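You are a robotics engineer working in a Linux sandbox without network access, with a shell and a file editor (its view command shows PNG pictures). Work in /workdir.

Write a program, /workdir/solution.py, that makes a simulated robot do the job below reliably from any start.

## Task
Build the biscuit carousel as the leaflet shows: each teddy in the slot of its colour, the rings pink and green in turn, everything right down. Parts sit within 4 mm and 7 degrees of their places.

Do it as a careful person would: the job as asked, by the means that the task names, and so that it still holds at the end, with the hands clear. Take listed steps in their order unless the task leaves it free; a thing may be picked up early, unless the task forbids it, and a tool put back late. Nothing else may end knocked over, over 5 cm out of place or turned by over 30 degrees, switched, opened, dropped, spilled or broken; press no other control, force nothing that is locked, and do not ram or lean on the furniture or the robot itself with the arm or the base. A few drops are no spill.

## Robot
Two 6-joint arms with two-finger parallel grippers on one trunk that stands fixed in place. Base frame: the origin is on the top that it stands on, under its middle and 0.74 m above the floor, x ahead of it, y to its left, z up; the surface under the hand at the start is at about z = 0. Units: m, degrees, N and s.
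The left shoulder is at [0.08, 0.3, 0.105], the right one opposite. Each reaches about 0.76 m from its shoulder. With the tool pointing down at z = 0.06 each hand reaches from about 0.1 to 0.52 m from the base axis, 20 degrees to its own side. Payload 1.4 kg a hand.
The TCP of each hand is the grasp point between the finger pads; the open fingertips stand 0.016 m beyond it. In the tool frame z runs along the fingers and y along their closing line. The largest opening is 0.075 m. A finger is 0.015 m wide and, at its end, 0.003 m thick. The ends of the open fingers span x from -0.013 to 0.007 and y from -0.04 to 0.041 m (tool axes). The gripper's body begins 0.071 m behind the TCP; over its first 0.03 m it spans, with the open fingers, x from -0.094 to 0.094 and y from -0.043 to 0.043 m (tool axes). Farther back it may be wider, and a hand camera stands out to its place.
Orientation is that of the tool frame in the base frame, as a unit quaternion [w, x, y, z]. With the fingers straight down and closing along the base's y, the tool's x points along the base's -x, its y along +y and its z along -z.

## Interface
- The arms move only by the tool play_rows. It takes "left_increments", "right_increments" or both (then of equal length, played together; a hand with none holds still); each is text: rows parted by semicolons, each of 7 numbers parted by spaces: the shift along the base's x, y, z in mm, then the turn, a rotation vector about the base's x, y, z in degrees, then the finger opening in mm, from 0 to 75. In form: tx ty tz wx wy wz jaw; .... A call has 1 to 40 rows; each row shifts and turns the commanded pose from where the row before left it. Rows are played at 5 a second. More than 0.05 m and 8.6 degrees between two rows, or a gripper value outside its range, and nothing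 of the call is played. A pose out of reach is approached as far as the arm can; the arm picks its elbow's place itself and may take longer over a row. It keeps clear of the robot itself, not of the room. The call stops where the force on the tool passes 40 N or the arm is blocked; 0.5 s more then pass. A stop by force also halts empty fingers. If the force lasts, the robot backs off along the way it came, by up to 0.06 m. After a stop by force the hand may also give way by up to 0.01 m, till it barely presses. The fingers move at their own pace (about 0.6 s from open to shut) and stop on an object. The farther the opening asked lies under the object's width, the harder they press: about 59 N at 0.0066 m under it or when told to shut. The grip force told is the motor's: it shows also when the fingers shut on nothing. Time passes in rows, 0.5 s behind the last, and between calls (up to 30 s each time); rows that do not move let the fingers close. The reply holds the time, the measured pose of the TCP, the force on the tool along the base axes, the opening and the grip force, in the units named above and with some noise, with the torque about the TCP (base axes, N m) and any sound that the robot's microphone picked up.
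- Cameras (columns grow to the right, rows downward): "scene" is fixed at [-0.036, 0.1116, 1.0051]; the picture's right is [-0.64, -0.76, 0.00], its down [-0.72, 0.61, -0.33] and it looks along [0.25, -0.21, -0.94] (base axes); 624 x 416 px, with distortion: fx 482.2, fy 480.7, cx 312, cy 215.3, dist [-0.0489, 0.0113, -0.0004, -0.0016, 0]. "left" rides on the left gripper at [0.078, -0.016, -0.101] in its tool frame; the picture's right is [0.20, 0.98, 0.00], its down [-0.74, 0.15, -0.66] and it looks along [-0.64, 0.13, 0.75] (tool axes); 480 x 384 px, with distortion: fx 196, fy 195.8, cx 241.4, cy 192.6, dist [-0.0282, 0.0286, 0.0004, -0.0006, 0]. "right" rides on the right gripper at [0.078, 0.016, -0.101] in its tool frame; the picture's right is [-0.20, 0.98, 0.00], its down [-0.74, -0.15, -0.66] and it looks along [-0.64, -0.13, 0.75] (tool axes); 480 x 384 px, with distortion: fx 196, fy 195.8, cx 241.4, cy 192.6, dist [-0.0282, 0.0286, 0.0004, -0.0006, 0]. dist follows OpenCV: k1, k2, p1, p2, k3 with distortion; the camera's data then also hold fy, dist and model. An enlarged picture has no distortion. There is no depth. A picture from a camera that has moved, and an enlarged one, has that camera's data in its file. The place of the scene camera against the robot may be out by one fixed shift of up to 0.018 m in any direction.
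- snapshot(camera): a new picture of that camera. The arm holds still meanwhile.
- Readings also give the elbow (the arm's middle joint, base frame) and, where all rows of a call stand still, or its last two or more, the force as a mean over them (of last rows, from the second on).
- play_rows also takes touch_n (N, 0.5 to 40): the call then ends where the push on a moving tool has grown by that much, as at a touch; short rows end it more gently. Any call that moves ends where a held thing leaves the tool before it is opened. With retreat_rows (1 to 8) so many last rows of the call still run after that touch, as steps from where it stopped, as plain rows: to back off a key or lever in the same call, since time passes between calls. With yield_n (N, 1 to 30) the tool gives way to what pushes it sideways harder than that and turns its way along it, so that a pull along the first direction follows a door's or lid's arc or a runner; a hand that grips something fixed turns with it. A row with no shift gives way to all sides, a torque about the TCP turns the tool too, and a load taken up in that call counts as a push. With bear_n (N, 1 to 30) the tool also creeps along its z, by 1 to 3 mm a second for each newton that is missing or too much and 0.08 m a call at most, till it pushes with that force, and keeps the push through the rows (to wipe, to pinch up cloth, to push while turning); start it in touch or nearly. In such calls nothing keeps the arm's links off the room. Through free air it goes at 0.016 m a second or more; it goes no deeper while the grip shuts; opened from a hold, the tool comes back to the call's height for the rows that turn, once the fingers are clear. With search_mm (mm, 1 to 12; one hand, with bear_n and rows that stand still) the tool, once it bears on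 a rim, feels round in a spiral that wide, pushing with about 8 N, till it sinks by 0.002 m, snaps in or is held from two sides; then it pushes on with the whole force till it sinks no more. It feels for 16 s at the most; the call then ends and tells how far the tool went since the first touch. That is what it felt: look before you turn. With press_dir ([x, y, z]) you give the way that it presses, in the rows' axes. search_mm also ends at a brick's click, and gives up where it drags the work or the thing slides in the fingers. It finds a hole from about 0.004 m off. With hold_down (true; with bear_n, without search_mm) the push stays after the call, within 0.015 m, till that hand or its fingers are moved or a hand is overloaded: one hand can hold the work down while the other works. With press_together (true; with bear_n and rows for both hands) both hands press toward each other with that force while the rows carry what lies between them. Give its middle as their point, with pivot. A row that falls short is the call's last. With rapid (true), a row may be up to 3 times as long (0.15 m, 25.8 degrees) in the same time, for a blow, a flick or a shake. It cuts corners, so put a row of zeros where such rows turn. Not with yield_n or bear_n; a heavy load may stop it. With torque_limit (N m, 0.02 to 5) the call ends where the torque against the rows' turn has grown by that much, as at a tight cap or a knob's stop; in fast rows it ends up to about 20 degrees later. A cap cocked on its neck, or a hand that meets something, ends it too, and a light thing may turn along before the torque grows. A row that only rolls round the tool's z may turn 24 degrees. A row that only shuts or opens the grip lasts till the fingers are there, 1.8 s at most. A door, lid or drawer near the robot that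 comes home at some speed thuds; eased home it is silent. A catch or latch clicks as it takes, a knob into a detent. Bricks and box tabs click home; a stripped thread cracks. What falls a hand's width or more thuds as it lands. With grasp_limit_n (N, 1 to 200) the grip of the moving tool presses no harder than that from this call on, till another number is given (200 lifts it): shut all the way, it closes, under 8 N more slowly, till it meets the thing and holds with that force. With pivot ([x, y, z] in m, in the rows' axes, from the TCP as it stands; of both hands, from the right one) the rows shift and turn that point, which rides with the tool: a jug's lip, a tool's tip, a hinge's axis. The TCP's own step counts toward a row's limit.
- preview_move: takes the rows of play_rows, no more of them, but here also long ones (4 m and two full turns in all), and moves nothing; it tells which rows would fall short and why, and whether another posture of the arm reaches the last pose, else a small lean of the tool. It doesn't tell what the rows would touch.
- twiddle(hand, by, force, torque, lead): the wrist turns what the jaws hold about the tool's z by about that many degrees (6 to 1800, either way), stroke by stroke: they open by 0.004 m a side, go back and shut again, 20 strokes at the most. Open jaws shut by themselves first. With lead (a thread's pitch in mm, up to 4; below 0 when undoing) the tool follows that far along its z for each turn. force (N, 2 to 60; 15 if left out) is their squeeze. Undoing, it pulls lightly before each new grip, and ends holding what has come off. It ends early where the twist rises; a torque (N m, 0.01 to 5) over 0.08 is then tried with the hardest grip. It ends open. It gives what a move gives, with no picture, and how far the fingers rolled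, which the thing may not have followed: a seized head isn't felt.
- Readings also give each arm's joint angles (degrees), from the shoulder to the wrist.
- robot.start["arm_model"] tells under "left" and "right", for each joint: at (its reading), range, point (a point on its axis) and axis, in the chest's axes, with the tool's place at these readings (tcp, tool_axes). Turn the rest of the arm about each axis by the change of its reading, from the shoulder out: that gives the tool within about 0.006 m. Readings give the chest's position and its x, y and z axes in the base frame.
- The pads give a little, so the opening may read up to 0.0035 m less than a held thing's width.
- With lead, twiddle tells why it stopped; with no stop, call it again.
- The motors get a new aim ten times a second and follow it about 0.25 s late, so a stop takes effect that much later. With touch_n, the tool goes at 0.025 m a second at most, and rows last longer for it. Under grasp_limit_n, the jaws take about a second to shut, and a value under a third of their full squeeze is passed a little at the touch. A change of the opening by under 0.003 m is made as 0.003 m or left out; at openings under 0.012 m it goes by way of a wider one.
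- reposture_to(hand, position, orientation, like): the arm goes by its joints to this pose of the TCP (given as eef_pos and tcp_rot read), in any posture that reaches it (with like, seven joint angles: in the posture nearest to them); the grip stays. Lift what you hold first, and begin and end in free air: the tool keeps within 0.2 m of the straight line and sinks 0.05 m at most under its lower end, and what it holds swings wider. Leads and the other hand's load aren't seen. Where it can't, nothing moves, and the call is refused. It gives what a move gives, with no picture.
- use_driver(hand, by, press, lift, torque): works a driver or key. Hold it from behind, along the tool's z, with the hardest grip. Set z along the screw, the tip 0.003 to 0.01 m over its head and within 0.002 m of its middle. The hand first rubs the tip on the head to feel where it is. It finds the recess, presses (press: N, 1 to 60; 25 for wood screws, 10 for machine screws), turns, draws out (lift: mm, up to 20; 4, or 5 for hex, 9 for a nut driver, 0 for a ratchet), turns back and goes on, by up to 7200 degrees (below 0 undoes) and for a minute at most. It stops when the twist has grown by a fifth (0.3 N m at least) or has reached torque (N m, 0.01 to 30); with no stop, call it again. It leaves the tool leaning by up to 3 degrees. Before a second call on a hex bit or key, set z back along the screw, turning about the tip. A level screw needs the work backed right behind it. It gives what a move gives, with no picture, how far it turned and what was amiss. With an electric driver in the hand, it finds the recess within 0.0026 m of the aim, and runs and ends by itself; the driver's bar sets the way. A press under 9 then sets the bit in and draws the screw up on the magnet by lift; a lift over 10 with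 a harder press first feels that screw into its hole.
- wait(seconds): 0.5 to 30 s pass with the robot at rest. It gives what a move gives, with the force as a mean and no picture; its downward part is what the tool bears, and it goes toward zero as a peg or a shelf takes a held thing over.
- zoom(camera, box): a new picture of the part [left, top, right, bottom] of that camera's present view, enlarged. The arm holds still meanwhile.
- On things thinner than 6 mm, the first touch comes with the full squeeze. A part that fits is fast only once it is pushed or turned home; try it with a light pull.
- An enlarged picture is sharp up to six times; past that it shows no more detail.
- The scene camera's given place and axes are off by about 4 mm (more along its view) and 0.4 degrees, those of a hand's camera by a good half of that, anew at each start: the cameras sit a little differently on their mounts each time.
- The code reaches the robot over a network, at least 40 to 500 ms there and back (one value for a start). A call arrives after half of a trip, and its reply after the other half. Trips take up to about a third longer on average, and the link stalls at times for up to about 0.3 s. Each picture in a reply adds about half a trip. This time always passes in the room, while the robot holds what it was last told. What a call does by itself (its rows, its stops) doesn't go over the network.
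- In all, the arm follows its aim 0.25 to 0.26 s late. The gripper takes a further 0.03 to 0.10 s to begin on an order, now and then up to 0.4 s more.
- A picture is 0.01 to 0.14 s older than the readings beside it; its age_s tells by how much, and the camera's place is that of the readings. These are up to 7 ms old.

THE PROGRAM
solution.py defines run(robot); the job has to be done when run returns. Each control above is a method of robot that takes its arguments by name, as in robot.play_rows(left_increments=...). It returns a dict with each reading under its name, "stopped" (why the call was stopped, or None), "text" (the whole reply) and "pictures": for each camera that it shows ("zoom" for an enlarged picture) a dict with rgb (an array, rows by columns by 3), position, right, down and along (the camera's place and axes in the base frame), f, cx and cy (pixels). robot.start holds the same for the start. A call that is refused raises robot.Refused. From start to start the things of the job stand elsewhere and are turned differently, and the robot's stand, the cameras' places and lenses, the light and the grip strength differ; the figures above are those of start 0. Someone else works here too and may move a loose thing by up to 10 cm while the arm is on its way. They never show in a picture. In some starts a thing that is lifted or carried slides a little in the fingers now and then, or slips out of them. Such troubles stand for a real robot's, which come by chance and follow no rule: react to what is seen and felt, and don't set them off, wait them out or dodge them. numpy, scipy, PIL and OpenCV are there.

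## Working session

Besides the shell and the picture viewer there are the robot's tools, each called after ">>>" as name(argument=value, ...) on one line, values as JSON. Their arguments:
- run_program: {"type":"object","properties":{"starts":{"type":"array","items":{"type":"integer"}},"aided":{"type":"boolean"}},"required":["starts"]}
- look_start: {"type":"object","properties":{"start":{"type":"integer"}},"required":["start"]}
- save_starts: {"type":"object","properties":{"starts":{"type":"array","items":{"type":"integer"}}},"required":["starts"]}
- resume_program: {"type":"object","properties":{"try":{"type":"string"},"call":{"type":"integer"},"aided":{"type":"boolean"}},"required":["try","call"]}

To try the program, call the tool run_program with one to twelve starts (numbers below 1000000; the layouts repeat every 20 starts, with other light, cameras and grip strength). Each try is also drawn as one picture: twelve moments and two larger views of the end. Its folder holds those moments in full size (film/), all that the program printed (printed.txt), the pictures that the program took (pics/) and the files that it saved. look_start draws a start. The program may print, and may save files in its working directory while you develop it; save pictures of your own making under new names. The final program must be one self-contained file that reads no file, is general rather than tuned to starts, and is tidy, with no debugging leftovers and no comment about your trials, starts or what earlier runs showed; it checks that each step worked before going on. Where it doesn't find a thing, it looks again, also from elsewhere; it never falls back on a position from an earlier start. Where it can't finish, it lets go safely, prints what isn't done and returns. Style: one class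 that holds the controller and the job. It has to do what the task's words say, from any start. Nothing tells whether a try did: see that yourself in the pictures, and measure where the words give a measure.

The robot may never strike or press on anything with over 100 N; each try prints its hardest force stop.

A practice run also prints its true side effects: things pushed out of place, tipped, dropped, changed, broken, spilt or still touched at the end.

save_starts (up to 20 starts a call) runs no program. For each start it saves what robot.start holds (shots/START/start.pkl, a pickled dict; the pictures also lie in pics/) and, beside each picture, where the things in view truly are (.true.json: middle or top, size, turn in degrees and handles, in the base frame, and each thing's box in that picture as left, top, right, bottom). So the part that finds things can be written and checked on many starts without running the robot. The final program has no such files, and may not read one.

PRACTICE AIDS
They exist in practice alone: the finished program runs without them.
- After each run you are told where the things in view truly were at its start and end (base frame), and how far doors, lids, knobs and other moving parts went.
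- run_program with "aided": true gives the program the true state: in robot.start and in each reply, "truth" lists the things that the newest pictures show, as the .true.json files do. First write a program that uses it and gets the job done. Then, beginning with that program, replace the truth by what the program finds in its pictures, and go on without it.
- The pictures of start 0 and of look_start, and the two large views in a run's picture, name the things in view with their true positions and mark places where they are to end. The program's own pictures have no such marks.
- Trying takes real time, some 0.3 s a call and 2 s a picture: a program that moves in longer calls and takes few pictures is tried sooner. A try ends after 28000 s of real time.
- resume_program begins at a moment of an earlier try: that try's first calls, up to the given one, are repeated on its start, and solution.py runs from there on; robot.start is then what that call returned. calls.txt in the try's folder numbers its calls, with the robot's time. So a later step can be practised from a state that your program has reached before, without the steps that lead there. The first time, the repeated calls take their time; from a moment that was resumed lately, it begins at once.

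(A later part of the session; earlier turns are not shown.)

View /workdir/v/m.png

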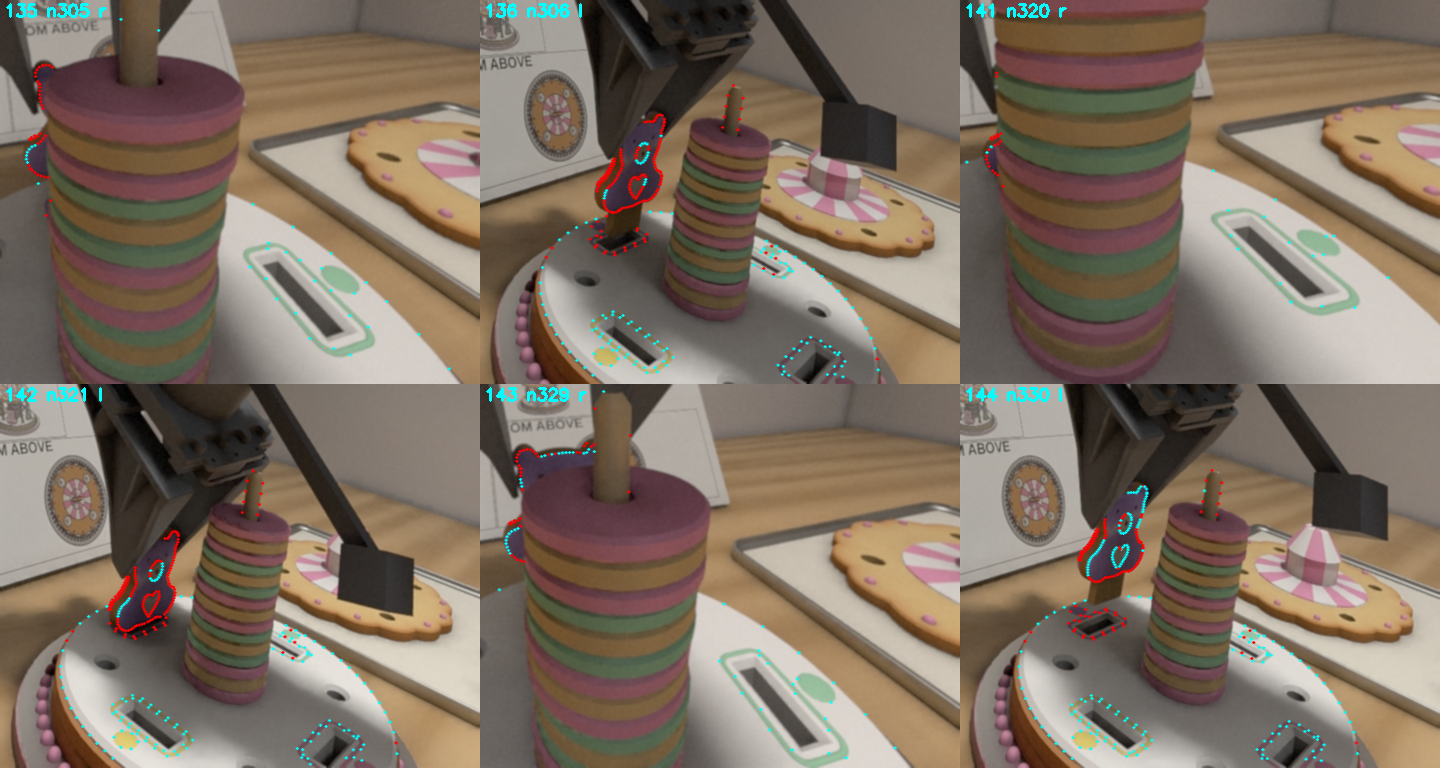

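```bash
cd /workdir; wc -l src/*.py; cat src/a_geometry.py src/b_shapes.py
```

```text
  104 src/a_geometry.py
  277 src/b_shapes.py
  258 src/c_vision.py
  166 src/d_arm.py
  771 src/e_job.py
 1576 total
"""Builds the biscuit carousel with a two-armed robot.

Every part is known as a painted mesh and is located by fitting its edges to the hand cameras'
pictures. The arms are calibrated on the carousel's base. One hand carries a part while the other
watches from the side. Lengths are in millimetres, and poses are 4 x 4 matrices in the base frame.
"""
from collections import Counter
from contextlib import suppress
from copy import copy
from dataclasses import dataclass, field
from functools import lru_cache
from itertools import product

import cv2
import numpy as np
from numpy.lib.stride_tricks import sliding_window_view
from scipy.optimize import least_squares
from scipy.sparse.csgraph import dijkstra
from scipy.spatial import ConvexHull
from scipy.spatial.distance import cdist
from scipy.spatial.transform import Rotation

# ---------------------------------------------------------------- poses

X, Y, Z = np.eye(3)


def pose(position=(0, 0, 0), rotation=np.eye(3)):
    result = np.eye(4)
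    result[:3, :3], result[:3, 3] = rotation, position
    return result


def shift(x=0, y=0, z=0):
    return pose((x, y, z))


def spin(vector):
    return cv2.Rodrigues(np.array(vector, float))[0]


def turn(axis, degrees):
    return pose(rotation=spin(axis * np.radians(degrees)))


def inverse(frame):
    return pose(-frame[:3, 3] @ frame[:3, :3], frame[:3, :3].T)


def apply(frame, points):
    return np.asarray(points) @ frame[:3, :3].T + frame[:3, 3]


def from_twist(twist):
    return pose(twist[:3], spin(twist[3:]))


def to_twist(frame):
    return np.r_[frame[:3, 3], Rotation.from_matrix(frame[:3, :3]).as_rotvec()]


def spread(x, y, z, about_x, about_y, about_z):
    """Standard deviations of a pose, given in millimetres and degrees."""
    return np.r_[x, y, z, np.radians([about_x, about_y, about_z])]


def first(items):
    return items[0]


def length(vectors):
    return np.linalg.norm(vectors, axis=-1)


def unit(vectors):
    return vectors / np.maximum(length(vectors), 1e-9)[..., None]


def angle(a, b):
    return np.degrees(np.arccos(np.clip(unit(a) @ unit(b), -1, 1)))


def heading(vector):
    return np.degrees(np.arctan2(vector[1], vector[0]))


def apart(a, b):
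    """The distance and the angle between two frames."""
    twist = to_twist(inverse(a) @ b)
    return np.array([length(twist[:3]), np.degrees(length(twist[3:]))])


def aligned(frame, like, period):
    """A frame turned about its z, by whole periods if it has one, to come nearest to another."""
    between = frame[:3, :3].T @ like[:3, :3]
    yaw = heading((between[0, 0] + between[1, 1], between[1, 0] - between[0, 1]))
    return frame @ turn(Z, period * round(yaw / period) if period else yaw)


def pointing(azimuth, tilt):
    """Tool orientation with the fingers tilted from straight down toward an azimuth."""
    return turn(Z, azimuth) @ turn(Y, 180 - tilt)


# ---------------------------------------------------------------- painted meshes

PAINTS = ('plain', 'pink', 'green', 'purple', 'yellow', 'white', 'red', 'pale', 'biscuit')
SLOT_COLOURS = ('purple', 'yellow', 'pink', 'green')
DECK, DOWEL_TOP, SLOT_RADIUS, HOLE_RADIUS = 28, 131, 58, 60
RING_HEIGHT, POLE_LENGTH, STRIPE_PITCH, ROOF_PLATE, ROOF_HEIGHT = 16, 118, 19, 8, 50
TAB, STICK, POLE_DEPTH, STICK_DEPTH = 14, 30, 20, 16
UPRIGHT = turn(X, 90)


class Shape:
    """Painted triangles for the cameras, and blocks (centre, half sizes, corner radius) for the planner."""

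    def __init__(self, pieces, blocks=()):
        self.triangles = np.concatenate([triangles for triangles, _ in pieces])
        self.paints = np.concatenate([paints for _, paints in pieces])
        self.blocks = np.array(blocks, float).reshape(-1, 7)
        corners = self.triangles.reshape(-1, 3)
        self.centre = (corners.min(0) + corners.max(0)) / 2
        self.radius = length(corners - self.centre).max()
        a, b, c = self.triangles.transpose(1, 0, 2)
        self.normals = np.cross(b - a, c - a)
        ids = np.unique(corners.round(3) + 0.0, axis=0, return_inverse=True)[1].reshape(-1, 3).tolist()
        owner = {(face[k], face[k - 2]): i for i, face in enumerate(ids) for k in range(3)}
        self.neighbours = np.array([[owner.get((face[k - 2], face[k]), -1) for k in range(3)] for face in ids])

    def surface(self, spacing):
        """Points all over the surface, about a spacing apart."""
        points = []
        for corners in self.triangles:
            cuts = int(length(corners - np.roll(corners, 1, 0)).max() / spacing * 1.5) + 1
            shares = np.array([(i, j, cuts - i - j) for i in range(cuts + 1) for j in range(cuts + 1 - i)])
            points.append(shares @ corners / cuts)
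        points = np.concatenate([self.triangles.reshape(-1, 3), *points])
        return points[np.unique(points // spacing, axis=0, return_index=True)[1]]

    def borders(self, eye):
        """Start, end and paint of the edges at which a paint ends, as seen from the eye."""
        facing = np.einsum('ij,ij->i', self.normals, eye - self.triangles[:, 0]) > 0
        shown = np.append(np.where(facing, self.paints, 0), 0)
        face, k = np.nonzero((shown[:-1, None] > 0) & (shown[self.neighbours] != shown[:-1, None]))
        return self.triangles[face, k], self.triangles[face, k - 2], self.paints[face]


def skin(loops, paint):
    """Surface through counter-clockwise loops; paint is a name or a function of angle and height."""
    ahead = np.roll(loops, -1, axis=1)
    triangles = np.concatenate([np.stack([loops[:-1], ahead[:-1], ahead[1:]], 2),
                                np.stack([loops[:-1], ahead[1:], loops[1:]], 2)]).reshape(-1, 3, 3)
    sides = triangles[:, 1:] - triangles[:, :1]
    triangles = triangles[length(np.cross(sides[:, 0], sides[:, 1])) > 1e-6]
    names = [paint if isinstance(paint, str) else paint(heading(middle), middle[2]) for middle in triangles.mean(1)]
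    return triangles, np.array([PAINTS.index(name) for name in names])


def circle(sides):
    angles = np.arange(sides) * 2 * np.pi / sides
    return np.c_[np.cos(angles), np.sin(angles)]


def loft(outline, profile, paint):
    """An outline scaled and raised by each (scale, height) of the profile."""
    return skin(np.array([np.c_[outline * scale, np.full(len(outline), z)] for scale, z in profile]), paint)


def mirrored(half):
    half = np.array(half, float)
    return np.r_[half, half[-2:0:-1] * (-1, 1)]


def moved(frame, *pieces):
    return [(apply(frame, triangles), paints) for triangles, paints in pieces]


def hull(points):
    points = np.array(points, float)
    solid = ConvexHull(points)
    triangles = points[solid.simplices]
    normals = np.cross(triangles[:, 1] - triangles[:, 0], triangles[:, 2] - triangles[:, 0])
    inward = np.einsum('ij,ij->i', normals, solid.equations[:, :3]) < 0
    triangles[inward] = triangles[inward, ::-1]
    return triangles, np.zeros(len(triangles), int)


def box(*spans):
    return hull(list(product(*spans)))


def drum(radius, low, high):
    return 0, 0, (low + high) / 2, radius, radius, (high - low) / 2, radius


def slab(half_x, half_y, low, high):
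    return 0, 0, (low + high) / 2, half_x, half_y, (high - low) / 2, 0


def stripes(count, phase=0):
    return lambda azimuth, _: ('pink', 'white')[int((azimuth - phase) % 360 * count / 360) % 2]


def iced(outline, colour, core, face):
    """A biscuit lying flat, iced on both faces."""
    icing = loft(outline, [(1, core), (0.99, face - 0.7), (0.95, face), (0, face)], colour)
    return [loft(outline, [(0, -core), (1.03, -core), (1.03, core), (0, core)], 'plain'),
            icing, *moved(turn(Y, 180), icing)]


HEART = mirrored([(0, -17), (3.6, -13.4), (8.4, -8.4), (12.6, -3.6), (15.1, 0.6), (15.8, 4), (15.1, 7.6),
                  (12.6, 11), (8.1, 12.6), (4.2, 11.5), (1.5, 9), (0, 6.7)])
TEDDY = mirrored([(0, 15.1), (4.7, 15.4), (9.2, 16), (13.2, 14.9), (16.7, 15.3), (20.5, 17.3), (23.2, 20.5),
                  (24.3, 24.5), (24, 27.3), (22.2, 29.7), (19.2, 30.7), (16.5, 33), (13.7, 37.5), (13.1, 39.4),
                  (14.7, 42.5), (16.4, 47), (17, 51.5), (16.6, 55), (16.8, 56.3), (18, 58.7), (17.9, 61),
                  (16.5, 62.8), (14.2, 63.5), (12.2, 63.1), (10.7, 61.7), (9.5, 59.9), (5.2, 60.7), (0, 60.9)])


def base_shape(_):
    pieces = [loft(circle(32), [(100, 0), (100, 5), (84, 5), (84, DECK - 2.4), (0, DECK - 2.4)], 'plain'),
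              loft(circle(64), [(83, DECK - 2.4), (83, DECK - 1.6), (81.4, DECK), (0, DECK)], 'white'),
              loft(circle(12), [(4, DECK), (4, DOWEL_TOP - 4), (2, DOWEL_TOP), (0, DOWEL_TOP)], 'biscuit')]
    corners = np.repeat([(1, 1), (-1, 1), (-1, -1), (1, -1)], 4, 0) * (4.6, 13.6)
    arcs = circle(12)[[(3 * side + k) % 12 for side in range(4) for k in range(4)]]
    frame = np.array([np.c_[corners + radius * arcs + (SLOT_RADIUS, 0), np.zeros(16)] for radius in (4.95, 2.85)])
    for k, colour in enumerate(SLOT_COLOURS):
        dot = moved(shift(74), loft(circle(16), [(5.2, 0), (0, 0)], colour))
        pieces += moved(turn(Z, 90 * k) @ shift(z=DECK + 0.1), skin(frame, colour), *dot)
    return Shape(pieces, [drum(100, 0, 12), drum(84, 0, DECK), drum(4, DECK, DOWEL_TOP)])


def ring_shape(colour):
    layers = [loft(circle(32), [(20.2, low), (radius, low + 0.8), (radius, high - 0.8), (20.2, high)], paint)
              for low, high, radius, paint in ((0, 4.5, 21, colour), (4.5, 11.5, 21.7, 'plain'), (11.5, 16, 21, colour))]
    faces = [loft(circle(32), [(5.5, 0), (20.2, 0)], colour),
             loft(circle(32), [(20.2, 16), (5.5, 16), (5.5, 11.5)], colour),
             loft(circle(32), [(5.5, 11.5), (5.5, 0)], 'plain')]
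    return Shape(layers + faces, [drum(21.5, 0, RING_HEIGHT)])


def teddy_shape(colour):
    face = (moved(shift(y=-9.3), loft(HEART * (0.456, 0.443), [(1, 5.4), (0, 5.4)], 'white'))
            + moved(shift(y=8.6), loft(circle(16), [(5.6, 5.4), (0, 5.4)], 'white')))
    body = iced(TEDDY - (0, 36), colour, 3, 5) + face + moved(turn(Y, 180), *face)
    return Shape(moved(shift(z=36) @ UPRIGHT, *body) + [box((-12, 12), (-3, 3), (0, 16))],
                 [slab(12, 3, 0, TAB), slab(25, 5, TAB, 32), slab(18.5, 5, 32, 64)])


def pole_shape(_):
    pitch = STRIPE_PITCH / 6
    ends = [2.5, POLE_LENGTH - 2.5]
    heights = np.r_[ends[0], POLE_LENGTH / 2 + pitch * np.arange(-17, 18), ends[1]]
    profile = [(0, 0), (2, 0)] + [(4.55, z) for z in heights] + [(2, POLE_LENGTH), (0, POLE_LENGTH)]

    def helix(azimuth, z):
        return ('red', 'white')[int((azimuth - (z - POLE_LENGTH / 2) * 30 / pitch) % 180 // 90)]

    return Shape([loft(circle(12), profile, helix)], [drum(4.5, 0, POLE_LENGTH)])


def meringue_shape(_):
    profile = [(0, 0), (10.6, 0), (11.8, 3), (12, 6), (11, 10), (8.2, 15), (4.5, 20.5), (0.5, 26.3), (0, 26.3)]
    return Shape([loft(circle(24), profile, 'pale')], [drum(12, 0, 13), drum(8, 13, 26)])


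def roof_shape(_):
    scallops = circle(96) * (75.8 + 4.1 * abs(np.cos(np.arange(96) * np.pi / 6)))[:, None]
    pieces = [loft(scallops, [(0, 0), (1, 0), (1, ROOF_PLATE), (0, ROOF_PLATE)], 'biscuit'),
              loft(circle(48), [(45.2, ROOF_PLATE), (45.2, ROOF_PLATE + 1.2), (21.1, 12)], stripes(16)),
              loft(circle(24), [(21.1, 12), (21.1, 33.2), (9, ROOF_HEIGHT), (4, ROOF_HEIGHT)], stripes(8))]
    bead = loft(circle(8), [(2, 0), (2.25, 1.1), (1.6, 2.5), (0, 3.1)], 'pink')
    for k in range(16):
        if k % 4 != 2:
            pieces += moved(turn(Z, 22.5 * k) @ shift(73, 0, ROOF_PLATE), bead)
    return Shape(pieces, [drum(80, 0, ROOF_PLATE), drum(45, 0, 11), drum(21, 0, 38), drum(14, 0, ROOF_HEIGHT)])


def heart_shape(_):
    stick = loft(circle(8), [(0, 0), (2, 2), (2, STICK + 2)], 'white')
    return Shape(moved(shift(z=STICK + 17) @ UPRIGHT, *iced(HEART, 'pink', 2.5, 4)) + [stick],
                 [drum(2, 0, STICK), slab(9, 4, STICK, STICK + 9), slab(16, 4, STICK + 9, STICK + 30)])


@dataclass(frozen=True)
class Grip:
    width: float  # between the fingers
    height: float  # above the part's foot
    bearings: tuple = (0,)  # toward which the fingers may lean, apart from the part's own periods
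    penalty: float = 0
    floor: float = 0  # height above the foot that the fingertips stay over


@dataclass(frozen=True)
class Kind:
    make_shape: object
    rest_height: float  # of its foot, where it is laid out
    leeway: tuple  # how far it may be off that height, off the vertical and off a guess at its turn
    symmetry: int  # degrees after which it looks the same, 0 if round
    period: int  # degrees after which it fits its seat again, 0 if it always does
    grips: tuple = ()
    squeeze: float = 16  # newtons that it is held with
    wobble: float = 3  # degrees by which the cameras may find it turned in the fingers
    likeness: float = 0.58  # that a picture must have with it

    @property
    def turns(self):
        return [turn(Z, yaw) for yaw in range(0, 360, self.period or 15)]


KINDS = {
    'base': Kind(base_shape, 0, (3, 0.2, 10), 360, 360),
    'roof': Kind(roof_shape, 4, (3, 1, 10), 90, 90, (Grip(42.5, 24, tuple(range(0, 90, 15)), floor=12),)),
    'teddy': Kind(teddy_shape, 10, (3, 1.5, 10), 180, 180, (Grip(10, 40), Grip(36, 54, (90,), 6))),
    'ring': Kind(ring_shape, 4, (3, 12, 0.01), 0, 0, (Grip(42, 9.5),)),
    'pole': Kind(pole_shape, 8, (0.1, 0.8, 90), 180, 0, (Grip(9, 92), Grip(9, 76))),
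    'heart': Kind(heart_shape, 8, (3, 1.5, 10), 180, 180, (Grip(8.5, STICK + 15), Grip(31, STICK + 20, (90,), 6))),
    'meringue': Kind(meringue_shape, 4, (1.5, 0.5, 0.01), 0, 0, (Grip(22.7, 9),), squeeze=5, wobble=0.5, likeness=0.67),
}


@lru_cache(None)
def shape_of(kind, colour):
    return KINDS[kind].make_shape(colour)


@dataclass(eq=False)
class Thing:
    kind: str
    colour: str
    pose: np.ndarray
    shape: Shape = None

    def __post_init__(self):
        self.shape = self.shape or shape_of(self.kind, self.colour)

    def __str__(self):
        return f'{self.colour} {self.kind}'

    @property
    def centre(self):
        return apply(self.pose, self.shape.centre)

    @property
    def foot(self):
        return self.pose[:3, 3]

    @property
    def on_top(self):
        """Its pose, raised where an error of measurement puts it into the table."""
        return shift(z=max(0, -apply(self.pose, self.shape.triangles)[..., 2].min())) @ self.pose


def fixture(frame, block):
    """A plain block that stands in the way."""
    centre, half = np.array(block[:3]), np.array(block[3:6])
    return Thing('fixture', 'plain', frame, Shape([box(*zip(centre - half, centre + half))], [block]))


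class Obstacles:
    """The blocks of things; an arm's are padded, as the robot keeps its arms well apart."""

    def __init__(self, things):
        frames = np.array([thing.pose @ pose(block[:3]) for thing in things for block in thing.shape.blocks])
        blocks = np.concatenate([thing.shape.blocks for thing in things])
        self.axes, self.centres = frames[:, :3, :3].astype(np.float32), frames[:, None, :3, 3].astype(np.float32)
        self.halves, self.corners = blocks[:, None, 3:6].astype(np.float32), blocks[:, 6:].astype(np.float32)
        self.padding = np.array([[25 * (thing.kind == 'arm')] for thing in things for _ in thing.shape.blocks], np.float32)
        self.spikes = (frames[:, :3, 3] + frames[:, :3, 2] * blocks[:, 5:6])[blocks[:, 4] < 9]

    def distances(self, points):
        """From each point to the nearest block; below zero inside one."""
        beyond = abs((points.astype(np.float32) - self.centres) @ self.axes) - self.halves
        across = outside(beyond[..., 0] + self.corners, beyond[..., 1] + self.corners) - self.corners
        return (outside(across, beyond[..., 2]) - self.padding).min(0)


def outside(a, b):
    return np.sqrt(np.maximum(a, 0) ** 2 + np.maximum(b, 0) ** 2) + np.minimum(np.maximum(a, b), 0)
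```

```bash
cd /workdir; cat src/c_vision.py src/d_arm.py
```

```text
# ---------------------------------------------------------------- vision

def ramp(values, low, high):
    return np.clip((values - low) / (high - low), 0, 1)


class Camera:
    """A pinhole camera at a pose, and the robot's own bodies that may stand in its sight."""

    def __init__(self, frame, focal, middle, size, robot=()):
        self.pose, self.focal, self.middle, self.size = frame, focal, np.array(middle), np.array(size)
        self.robot = list(robot)

    def project(self, points):
        local = apply(inverse(self.pose), points)
        return local[..., :2] / np.maximum(local[..., 2:], 1) * self.focal + self.middle

    def shows(self, pixels, margin=3):
        return ((pixels > margin) & (pixels < self.size - 1 - margin)).all(-1)

    def scale(self, point):
        """Pixels per millimetre at a point."""
        return self.focal / max(apply(inverse(self.pose), point)[2], 1)

    def first_hits(self, pixels, things):
        """The index of the nearest thing at each pixel (or -1), and its paint there."""
        rays = np.c_[(pixels - self.middle) / self.focal, np.ones(len(pixels))]
        nearest = np.full(len(rays), np.inf)
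        owners, paints = np.full(len(rays), -1), np.zeros(len(rays), int)
        for index, thing in enumerate(things):
            frame = inverse(self.pose) @ thing.pose
            near = np.nonzero(length(np.cross(unit(rays), apply(frame, thing.shape.centre))) < thing.shape.radius)[0]
            if not len(near):
                continue
            corners = apply(frame, thing.shape.triangles)
            volumes = np.einsum('ij,ij->i', thing.shape.normals @ frame[:3, :3].T, corners[:, 0])
            faces = np.nonzero((volumes < 0) & (corners[..., 2].max(1) > 1))[0]
            flat = corners[faces, :, :2] / np.maximum(corners[faces, :, 2:], 0.01)
            low, high, u, v = flat.min(1), flat.max(1), rays[near, :1], rays[near, 1:2]
            ray, face = np.nonzero((u >= low[:, 0]) & (u <= high[:, 0]) & (v >= low[:, 1]) & (v <= high[:, 1]))
            ray, face = near[ray], faces[face]
            weights = np.einsum('ij,ikj->ik', rays[ray], np.cross(corners[face], np.roll(corners[face], -1, 1)))
            inside = (weights <= 0).all(1)
            ray, face = ray[inside], face[inside]
            depths = volumes[face] / weights[inside].sum(1)
            np.minimum.at(nearest, ray, depths)
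            won = depths == nearest[ray]
            owners[ray[won]], paints[ray[won]] = index, thing.shape.paints[face[won]]
        return owners, paints

    def edges(self, thing, others=(), count=260):
        """Visible points of a thing where a paint ends: their places on it, outward image normals and paints."""
        starts, ends, paints = thing.shape.borders(apply(inverse(thing.pose), self.pose[:3, 3]))
        runs = self.project(apply(thing.pose, ends)) - self.project(apply(thing.pose, starts))
        travelled = np.r_[0, np.cumsum(np.minimum(length(runs), self.size[0]))]
        spacing = max(travelled[-1] / count, 2.5)
        marks = np.arange(spacing / 2, travelled[-1], spacing)
        edge = np.searchsorted(travelled, marks) - 1
        share = (marks - travelled[edge]) / np.diff(travelled)[edge]
        points = starts[edge] + share[:, None] * (ends - starts)[edge]
        normals, paints = unit(runs[edge, ::-1] * (-1, 1)), paints[edge]
        pixels = self.project(apply(thing.pose, points))
        scene = [thing] + [other for other in others if other is not thing]
        owners, shown = self.first_hits(np.r_[pixels - 0.8 * normals, pixels + 0.8 * normals], scene)
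        inner, outer = shown.reshape(2, -1)
        keep = self.shows(pixels) & (owners[:len(pixels)] == 0) & (inner == paints) & (outer != paints)
        return points[keep], normals[keep], paints[keep]


class View(Camera):
    """An undistorted picture with its camera's pose, and how much each pixel looks like each paint."""

    def __init__(self, picture, frame, robot=()):
        super().__init__(frame, picture['f'], (picture['cx'], picture['cy']), picture['rgb'].shape[1::-1], robot)
        self.colours = cv2.GaussianBlur(picture['rgb'].astype(np.float32), (0, 0), 0.7)
        red, green, blue = np.log(self.colours + 6).transpose(2, 0, 1)
        warm, cool = red - green - 0.04, blue - green + 0.04
        lit = ramp(self.colours.max(2), 40, 65)
        tint = cv2.GaussianBlur(cool + 0.4 * warm - 0.03 * (green - 5), (0, 0), 1.1)
        layers = {
            'plain': 0 * lit,
            'pink': np.minimum(ramp(warm + 1.3 * cool, 0.1, 0.5), ramp(warm - cool, 0, 0.12)),
            'green': ramp(-warm, 0.04, 0.3),
            'purple': np.minimum(ramp(cool, 0.06, 0.3), ramp(cool - warm, -0.05, 0.08)),
            'yellow': np.minimum(ramp(-cool, 0.15, 0.6), ramp(-cool - 2.6 * warm, -0.05, 0.25)),
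            'white': 1 - ramp(np.hypot(warm, cool), 0.15, 0.45),
            'red': np.minimum(ramp(warm + cool, 0.2, 0.9), ramp(warm - cool, 0.1, 0.3)),
            'pale': 6 * ramp(tint, -0.3, 0.15) * (1 - ramp(np.maximum(abs(warm), cool), 0.15, 0.3)),
            'biscuit': np.minimum(ramp(-cool, 0.15, 0.55), ramp(warm, 0.03, 0.2)),
        }
        self.layers = [layers[name] * lit for name in PAINTS]
        self.soft_layers = [cv2.GaussianBlur(layer, (0, 0), 1.3) for layer in self.layers]

    def match(self, pixels, normals, paints, reach):
        """How far along each normal the picture's edge lies, and whether there is one."""
        taps = np.arange(-3, 3.1, 0.5)
        kernel = -taps * np.exp(-taps ** 2 / 2)
        kernel /= kernel[kernel > 0].sum()
        steps = np.arange(-2 * round(reach) - 6, 2 * round(reach) + 7) / 2
        probes = pixels[:, None] + steps[:, None] * normals[:, None]
        drop = sliding_window_view(read_layers(self.layers, paints, probes), len(taps), 1) @ kernel
        change = length(sliding_window_view(sample(self.colours, probes), len(taps), 1) @ kernel)
        steps, rows = steps[6:-6], np.arange(len(pixels))
        best = np.argmax(np.minimum(drop, 0.7 + 0.1 * drop) * (1 - 0.4 * (steps / reach) ** 2), 1)
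        peak = np.argmax(change * np.maximum(drop, 0) * (abs(steps - steps[best, None]) <= 2), 1)
        peak = np.clip(peak, 1, len(steps) - 2)
        before, at, after = (change[rows, peak + k] for k in (-1, 0, 1))
        vertex = np.clip((before - after) / np.minimum(2 * (before - 2 * at + after), -1e-6), -1, 1)
        return steps[peak] + vertex / 2, drop[rows, best] > 0.15

    def contrasts(self, thing, offsets, others=None):
        """For each shift of a thing, how well its paints end where its edges would be."""
        points, normals, paints = self.edges(thing, () if others is None else [*others, *self.robot], 70)
        if len(points) < 15:
            return np.zeros(len(offsets))
        pixels, across = self.project(apply(thing.pose, points)[:, None] + offsets), 2 * normals[:, None]
        steps = (read_layers(self.soft_layers, paints, pixels - across)
                 - read_layers(self.soft_layers, paints, pixels + across))
        return np.clip(steps / (0.22 if thing.colour == 'pale' else 0.6), -0.5, 1).mean(0)

    def search(self, thing, rest, centre, radius, count, known=()):
        """The likeliest poses of a thing that lies like `rest` on a free spot within a radius of a centre."""
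        pitch = np.clip(2.5 / self.scale(centre), 1.5, 4)
        steps = np.arange(-radius, radius, pitch)
        cells = np.stack(np.meshgrid(centre[0] + steps, centre[1] + steps, [0.0]), -1).reshape(-1, 3)
        cells = cells[self.shows(self.project(cells + apply(rest, thing.shape.centre)))]
        if not len(cells):
            return []
        paint = PAINTS.index(thing.colour)
        core = thing.shape.triangles[thing.shape.paints == paint].mean(1)
        core = apply(rest, core[np.linspace(0, len(core) - 1, 13).astype(int)] * (0.6, 0.6, 1))
        cells = cells[sample(self.soft_layers[paint], self.project(core[:, None] + cells)).mean(0) > 0.3]
        cells = cells[self.first_hits(self.project(cells + apply(rest, thing.shape.centre)), known)[0] < 0]
        period = KINDS[thing.kind].symmetry if rest[2, 2] > 0.99 else 360
        large = thing.shape.radius > 70
        hopes = []
        for tile in np.unique(cells // 50, axis=0):
            group = cells[(cells // 50 == tile).all(1)]
            for yaw in range(0, max(period, 1), 360 if thing.kind == 'base' else 12 if large else 30):
                thing.pose = pose(group.mean(0)) @ turn(Z, yaw) @ rest
                scores = self.contrasts(thing, group - group.mean(0))
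                hopes += [(scores[k], yaw, group[k]) for k in np.argsort(-scores)[:40] if scores[k] > 0.13]
        hopes.sort(key=lambda hope: -hope[0])
        around = np.stack(np.meshgrid(*[np.arange(-2, 3) * pitch] * 2, [0.0]), -1).reshape(-1, 3)
        poses = []
        while hopes and len(poses) < count:
            _, _, cell = hopes[0]
            hopes = [hope for hope in hopes if length(hope[2] - cell) > 12]
            tries = []
            for yaw in range(0, max(period, 1), 6 if large else 15):
                thing.pose = pose(cell) @ turn(Z, yaw) @ rest
                scores = self.contrasts(thing, around)
                tries.append((scores.max(), pose(around[scores.argmax()]) @ thing.pose))
            poses.append(max(tries, key=first)[1])
        return poses

    def topped(self, pole):
        """A pole's pose screwed along its own stripes, which all look alike, until it ends where they do."""
        rises = np.arange(-14, 14.1, 0.5)
        axis = apply(pole.pose, (POLE_LENGTH - 1.5 + rises)[:, None] * Z)
        across = unit(np.cross(pole.pose[:3, 2], axis[0] - self.pose[:3, 3])) * np.linspace(-3, 3, 7)[:, None]
        red = sample(self.layers[PAINTS.index('red')], self.project(axis[:, None] + across)).max(1)
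        rise = rises[np.argmax(np.cumsum(red - 0.35))]
        return pole.pose @ shift(z=rise) @ turn(Z, rise * 180 / STRIPE_PITCH)


def sample(image, pixels):
    pieces = [cv2.remap(image, piece, None, cv2.INTER_LINEAR, borderMode=cv2.BORDER_REPLICATE)
              for piece in np.array_split(pixels.astype(np.float32), pixels.shape[1] // 30000 + 1, 1)]
    return np.concatenate(pieces, 1)


def read_layers(layers, paints, pixels):
    """Each row of pixels read in the layer of its own paint."""
    values = np.zeros(pixels.shape[:2], np.float32)
    for paint in np.unique(paints):
        values[paints == paint] = sample(layers[paint], pixels[paints == paint])
    return values


@dataclass
class Freedom:
    """A thing or view that a fit may move: about the axes of a frame, by so many standard deviations."""
    mover: object
    frame: np.ndarray
    spread: np.ndarray


@dataclass
class Fit:
    agreed: dict = field(default_factory=dict)
    expected: dict = field(default_factory=dict)
    information: np.ndarray = None

    def share(self, thing):
        return self.agreed[thing] / max(self.expected[thing], 20)


def fit(views, things, freedoms, others=(), reaches=(5, 2.5, 1.2, 0.8)):
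    """Moves the free things and views until the things' edges lie on those in the pictures."""
    origins = [free.mover.pose for free in freedoms]
    prior = np.concatenate([free.spread for free in freedoms]) ** -2.0
    state, result = np.zeros(len(prior)), Fit()
    for reach in reaches:
        groups = []
        for view, thing in product(views, things):
            points, normals, paints = view.edges(thing, [*things, *others, *view.robot])
            scale = view.scale(thing.centre)
            if len(points):
                pixels = view.project(apply(thing.pose, points))
                offsets, found = view.match(pixels, normals, paints, np.clip(reach * scale, 2, 30))
                groups.append((view, thing, points, normals, np.sum(pixels * normals, 1) + offsets, found, scale))
        for narrowing in (1, 0.7, 0.5, 0.35):
            system, pull = np.diag(prior), -prior * state
            result.agreed, result.expected = dict.fromkeys(things, 0), dict.fromkeys(things, 0)
            for view, thing, points, normals, targets, found, scale in groups:
                world = apply(thing.pose, points)
                errors = targets - np.sum(view.project(world) * normals, 1)
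                slopes = edge_slopes(view, thing, world, normals, freedoms)
                noise = np.hypot(0.4, 0.2 * scale)
                weights = found / (1 + (errors / max(reach * scale * narrowing, 1.5 * noise)) ** 2) ** 2
                weights *= min(1, 40 / len(points)) / noise ** 2
                system += slopes.T @ (slopes * weights[:, None])
                pull += slopes.T @ (weights * errors)
                result.agreed[thing] += int(np.sum(found & (abs(errors) < 2.5 * noise)))
                result.expected[thing] += len(points)
            state = state + np.linalg.solve(system, pull)
            for free, origin, twist in zip(freedoms, origins, state.reshape(-1, 6)):
                free.mover.pose = free.frame @ from_twist(twist) @ inverse(free.frame) @ origin
            result.information = system
    return result


def slid(views, part, pad, widest, others):
    """Where pictures show a held part best, if it may have shifted and turned between the pads."""
    steps = np.arange(-16.5, 17, 1.5)
    offsets = np.array([(x, 0, z) for x in steps for z in steps]) @ pad[:3, :3].T
    tries = []
    for pitch in np.arange(-(widest // 6), widest // 6 + 1) * 6:
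        probe = Thing(part.kind, part.colour, pad @ turn(Y, pitch) @ inverse(pad) @ part.pose)
        scores = sum(view.contrasts(probe, offsets, others) for view in views) - 0.004 * (length(offsets) + abs(pitch))
        tries.append((scores.max(), pose(offsets[scores.argmax()]) @ probe.pose))
    return max(tries, key=first)[1]


def edge_slopes(view, thing, points, normals, freedoms):
    """Pixels that each edge point moves along its normal per unit of each freedom."""
    local = apply(inverse(view.pose), points)
    depth = local[:, 2:]
    push = np.c_[normals, -np.sum(normals * local[:, :2] / depth, 1)] * view.focal / depth @ view.pose[:3, :3].T
    columns = []
    for free in freedoms:
        sign = (free.mover is thing) - (free.mover is view)
        along = sign * push @ free.frame[:3, :3]
        columns += [along, np.cross(apply(inverse(free.frame), points), along)]
    return np.hstack(columns)


# ---------------------------------------------------------------- arms

LINKS = (shift(), shift(20, 0, 105), shift(0, 0, 264), shift(-60, 0, 245), shift(0, 0, 74), shift())
AXES = np.array([Z, Y, Y, Y, X, Z])
FLANGE = shift(44, 0, 166.3)
LOWEST, HIGHEST = np.radians([(-140, -80, 24, -86, -80, -116), (140, 110, 160, 86, 80, 116)])
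DEAD_BAND, SHOULDER_DRAG = np.radians([0.22, 0.1, 0.6, 0.48, 0.42, 0.34]), np.radians(0.5) / 300
BACKLASH = np.radians(0.17)
# An arm's errors: its joints' offsets, the sag of four of them, its camera's mounting and its foot's.
USUAL_ERRORS = np.r_[np.zeros(6), np.radians([2, 2.5, 0, 5]) / 1000, np.zeros(6), spread(0, 0, 0, 0, -1, 0)]
ERROR_SPREAD = np.r_[np.radians([0.7, 0.7, 1, 2.5, 2, 3]), np.radians([1, 1.5, 1.5, 2.5]) / 1000,
                     spread(2, 2, 2, 0.25, 0.25, 0.25), spread(12, 8, 5, 0.25, 0.3, 0.01)]
WIDEST = 75
PAD = shift(z=9)
PALM = np.array([(-97, -43, -92), (8, 43, -62)])
FINGER = ((16, -5, 6, 3), (0, -15, 7, 6), (-20, -33, 8, 13), (-35, -49, 9, 20), (-48, -93, 10, 24), (-71, -93, 10, 27))


@lru_cache(None)
def gripper_shape(opening):
    """The gripper in the tool frame; a finger is given by height, back, front and thickness."""
    pieces = [hull([(x, side * (opening / 2 + y), z) for z, back, front, thick in FINGER[k:k + 2]
                    for x in (back, front) for y in (0, thick)]) for side in (1, -1) for k in range(len(FINGER) - 1)]
    pieces += [box(*PALM.T), box((-95, -14), (-30, 30), (-166, -92))]
    return Shape(pieces, [(-15, 0, -10, 25, opening / 2 + 16, 26, 0), (-43, 0, -64, 54, opening / 2 + 27, 28, 0),
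                          (-54, 0, -129, 41, 30, 37, 10), (45, 0, -103, 48, 30, 15, 10)])


@lru_cache(None)
def gripper_points(opening):
    points = gripper_shape(opening).surface(7)
    coarse = np.unique(points // 14, axis=0, return_index=True)[1]
    return np.r_[points[points[:, 2] > -40], points[coarse][points[coarse, 2] <= -40]]


@lru_cache(None)
def limb_shape(extent):
    return Shape([loft(circle(8), [(0, -30), (36, -30), (36, extent + 30), (0, extent + 30)], 'plain')],
                 [drum(38, -35, extent + 35)])


def picture_pose(picture):
    left, _, right = np.linalg.svd(np.c_[picture['right'], picture['down'], picture['along']])
    return pose(np.array(picture['position']) * 1000, left @ right)


class Arm:
    """One arm's geometry, its last readings, and the errors that lie between those and the truth."""

    def __init__(self, name, start):
        self.name, self.foot = name, np.array([60, 300 if name == 'left' else -300, 0])
        self.errors = USUAL_ERRORS
        self.reading, self.joints, self.slack = None, None, 0
        self.width, self.opening, self.squeeze = WIDEST, WIDEST, 0
        self.load, self.load_pose = None, None
        self.failed_at = []
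        self.update(start)
        self.command, self.home = self.reading, self.joints
        self.lens = start['pictures'][name]
        self.mount = inverse(self.reading) @ picture_pose(self.lens)

    def update(self, reply):
        w, x, y, z = reply[self.name + '_tcp_rot']
        self.width, self.squeeze = reply[self.name + '_gripper_width'] * 1000, reply[self.name + '_grasp_force']
        self.read(pose(np.array(reply[self.name + '_eef_pos']) * 1000, Rotation.from_quat([x, y, z, w]).as_matrix()))

    def read(self, reading):
        joints = self.solve(reading)
        if self.joints is not None:
            self.slack = np.clip(self.slack - joints[0] + self.joints[0], -BACKLASH, BACKLASH)
        self.reading, self.joints = reading, joints
        if self.load:
            self.load.pose = self.tool @ self.load_pose

    def frames(self, joints):
        frame, result = pose(self.foot), []
        for link, axis, joint in zip(LINKS, AXES, joints):
            frame = frame @ link @ pose(rotation=spin(axis * joint))
            result.append(frame)
        return np.array(result + [frame @ FLANGE])

    def tool_at(self, joints):
        return self.frames(joints)[-1]

    def solve(self, tool):
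        """The joints for a tool pose; out of reach, the elbow comes out straight."""
        wrist = apply(tool, -FLANGE[:3, 3]) - self.foot
        swing = np.arctan2(wrist[1], wrist[0])
        axes = spin(-swing * Z) @ tool[:3, :3]
        pitch = np.arctan2(axes[0, 2], axes[2, 2]) % (2 * np.pi)
        out, up = np.hypot(*wrist[:2]) - 20 - 74 * np.sin(pitch), wrist[2] - 105 - 74 * np.cos(pitch)
        upper, fore = 264, np.hypot(60, 245)
        bend = np.arccos(np.clip((out ** 2 + up ** 2 - upper ** 2 - fore ** 2) / (2 * upper * fore), -1, 1))
        shoulder = np.arctan2(out, up) - np.arctan2(fore * np.sin(bend), upper + fore * np.cos(bend))
        elbow = bend + np.arctan2(60, 245)
        return np.array([swing, shoulder, elbow, pitch - shoulder - elbow,
                         -np.arcsin(np.clip(axes[1, 2], -1, 1)), np.arctan2(axes[1, 0], axes[1, 1])])

    def levers(self, joints):
        """The arm of the hand's weight about each joint."""
        frames = self.frames(joints)
        moments = np.cross(apply(frames[-1], (-44, 0, -110)) - frames[:6, :3, 3], -Z)
        return np.einsum('ij,ijk,ik->i', moments, frames[:6, :3, :3], AXES)

    def dead_band(self, joints):
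        """How far friction lets each joint trail its command."""
        return DEAD_BAND + np.eye(6)[1] * SHOULDER_DRAG * abs(self.levers(joints))

    def deviation(self, joints, errors):
        """True joint angles less their readings: offsets, and sag under the hand's weight."""
        return errors[:6] + np.r_[0, errors[6:10], 0] * self.levers(joints)

    def footing(self, errors):
        return pose(self.foot) @ from_twist(errors[16:]) @ pose(-self.foot)

    def true_tool(self, joints, slack=0, errors=None):
        errors = self.errors if errors is None else errors
        return self.footing(errors) @ self.tool_at(joints + self.deviation(joints, errors) + np.eye(6)[0] * slack)

    def joints_for(self, tool):
        """The readings at which the tool truly has this pose."""
        true = self.solve(inverse(self.footing(self.errors)) @ tool)
        return true - self.deviation(true - self.deviation(true, self.errors), self.errors)

    @property
    def tool(self):
        return self.true_tool(self.joints, self.slack)

    def camera_at(self, tool, robot=()):
        return Camera(tool @ self.mount @ from_twist(self.errors[10:16]), self.lens['f'],
                      (self.lens['cx'], self.lens['cy']), self.lens['rgb'].shape[1::-1], robot)

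    def bodies(self, tool, opening):
        """The gripper and the limbs as things, for a tool pose."""
        frames = self.frames(self.solve(tool))
        limbs = ((frames[1], 264), (frames[2] @ turn(Y, -13.8), 252), (frames[3], 74))
        return [Thing('arm', 'plain', tool, gripper_shape(round(opening))),
                *(Thing('arm', 'plain', frame, limb_shape(extent)) for frame, extent in limbs)]

    def load_points(self):
        return apply(self.load_pose, self.load.shape.surface(8)) if self.load else None

    def room_from_itself(self, tool):
        """How much nearer to its own upper arm the hand may come before the robot is apt to refuse."""
        shoulder, elbow = self.frames(self.solve(tool))[1:3, :3, 3]
        column = apply(inverse(tool), np.r_[np.linspace(self.foot, shoulder, 5), np.linspace(shoulder, elbow, 12)])
        return min(cdist(column, gripper_points(WIDEST)).min() - 72, length(column - self.mount[:3, 3]).min() - 84)

    def clearance(self, tool, opening, obstacles, load=None):
        """The least distance from the hand, the forearm and the load's points (tool frame) to an obstacle."""
        frames = self.frames(self.solve(tool))
        limbs = np.r_[np.linspace(frames[2, :3, 3], frames[3, :3, 3], 7), frames[4:5, :3, 3]]
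        camera = apply(tool, np.linspace(self.mount[:3, 3], (0, 0, -112), 5))
        points = gripper_points(round(opening))
        points = apply(tool, points if load is None else np.r_[points, load])
        radii = np.r_[np.full(len(limbs), 40), 18, np.full(4, 10), np.zeros(len(points))]
        spikes = abs(apply(inverse(tool), obstacles.spikes) - PALM.mean(0)) - np.ptp(PALM, axis=0) / 2
        return np.r_[obstacles.distances(np.r_[limbs, camera, points]) - radii,
                     outside(outside(spikes[:, 0], spikes[:, 1]), spikes[:, 2]) - 2].min()


def room_to_turn(joints):
    """Degrees from the nearest joint limit."""
    return np.degrees(min((joints - LOWEST).min(), (HIGHEST - joints).min()))
```

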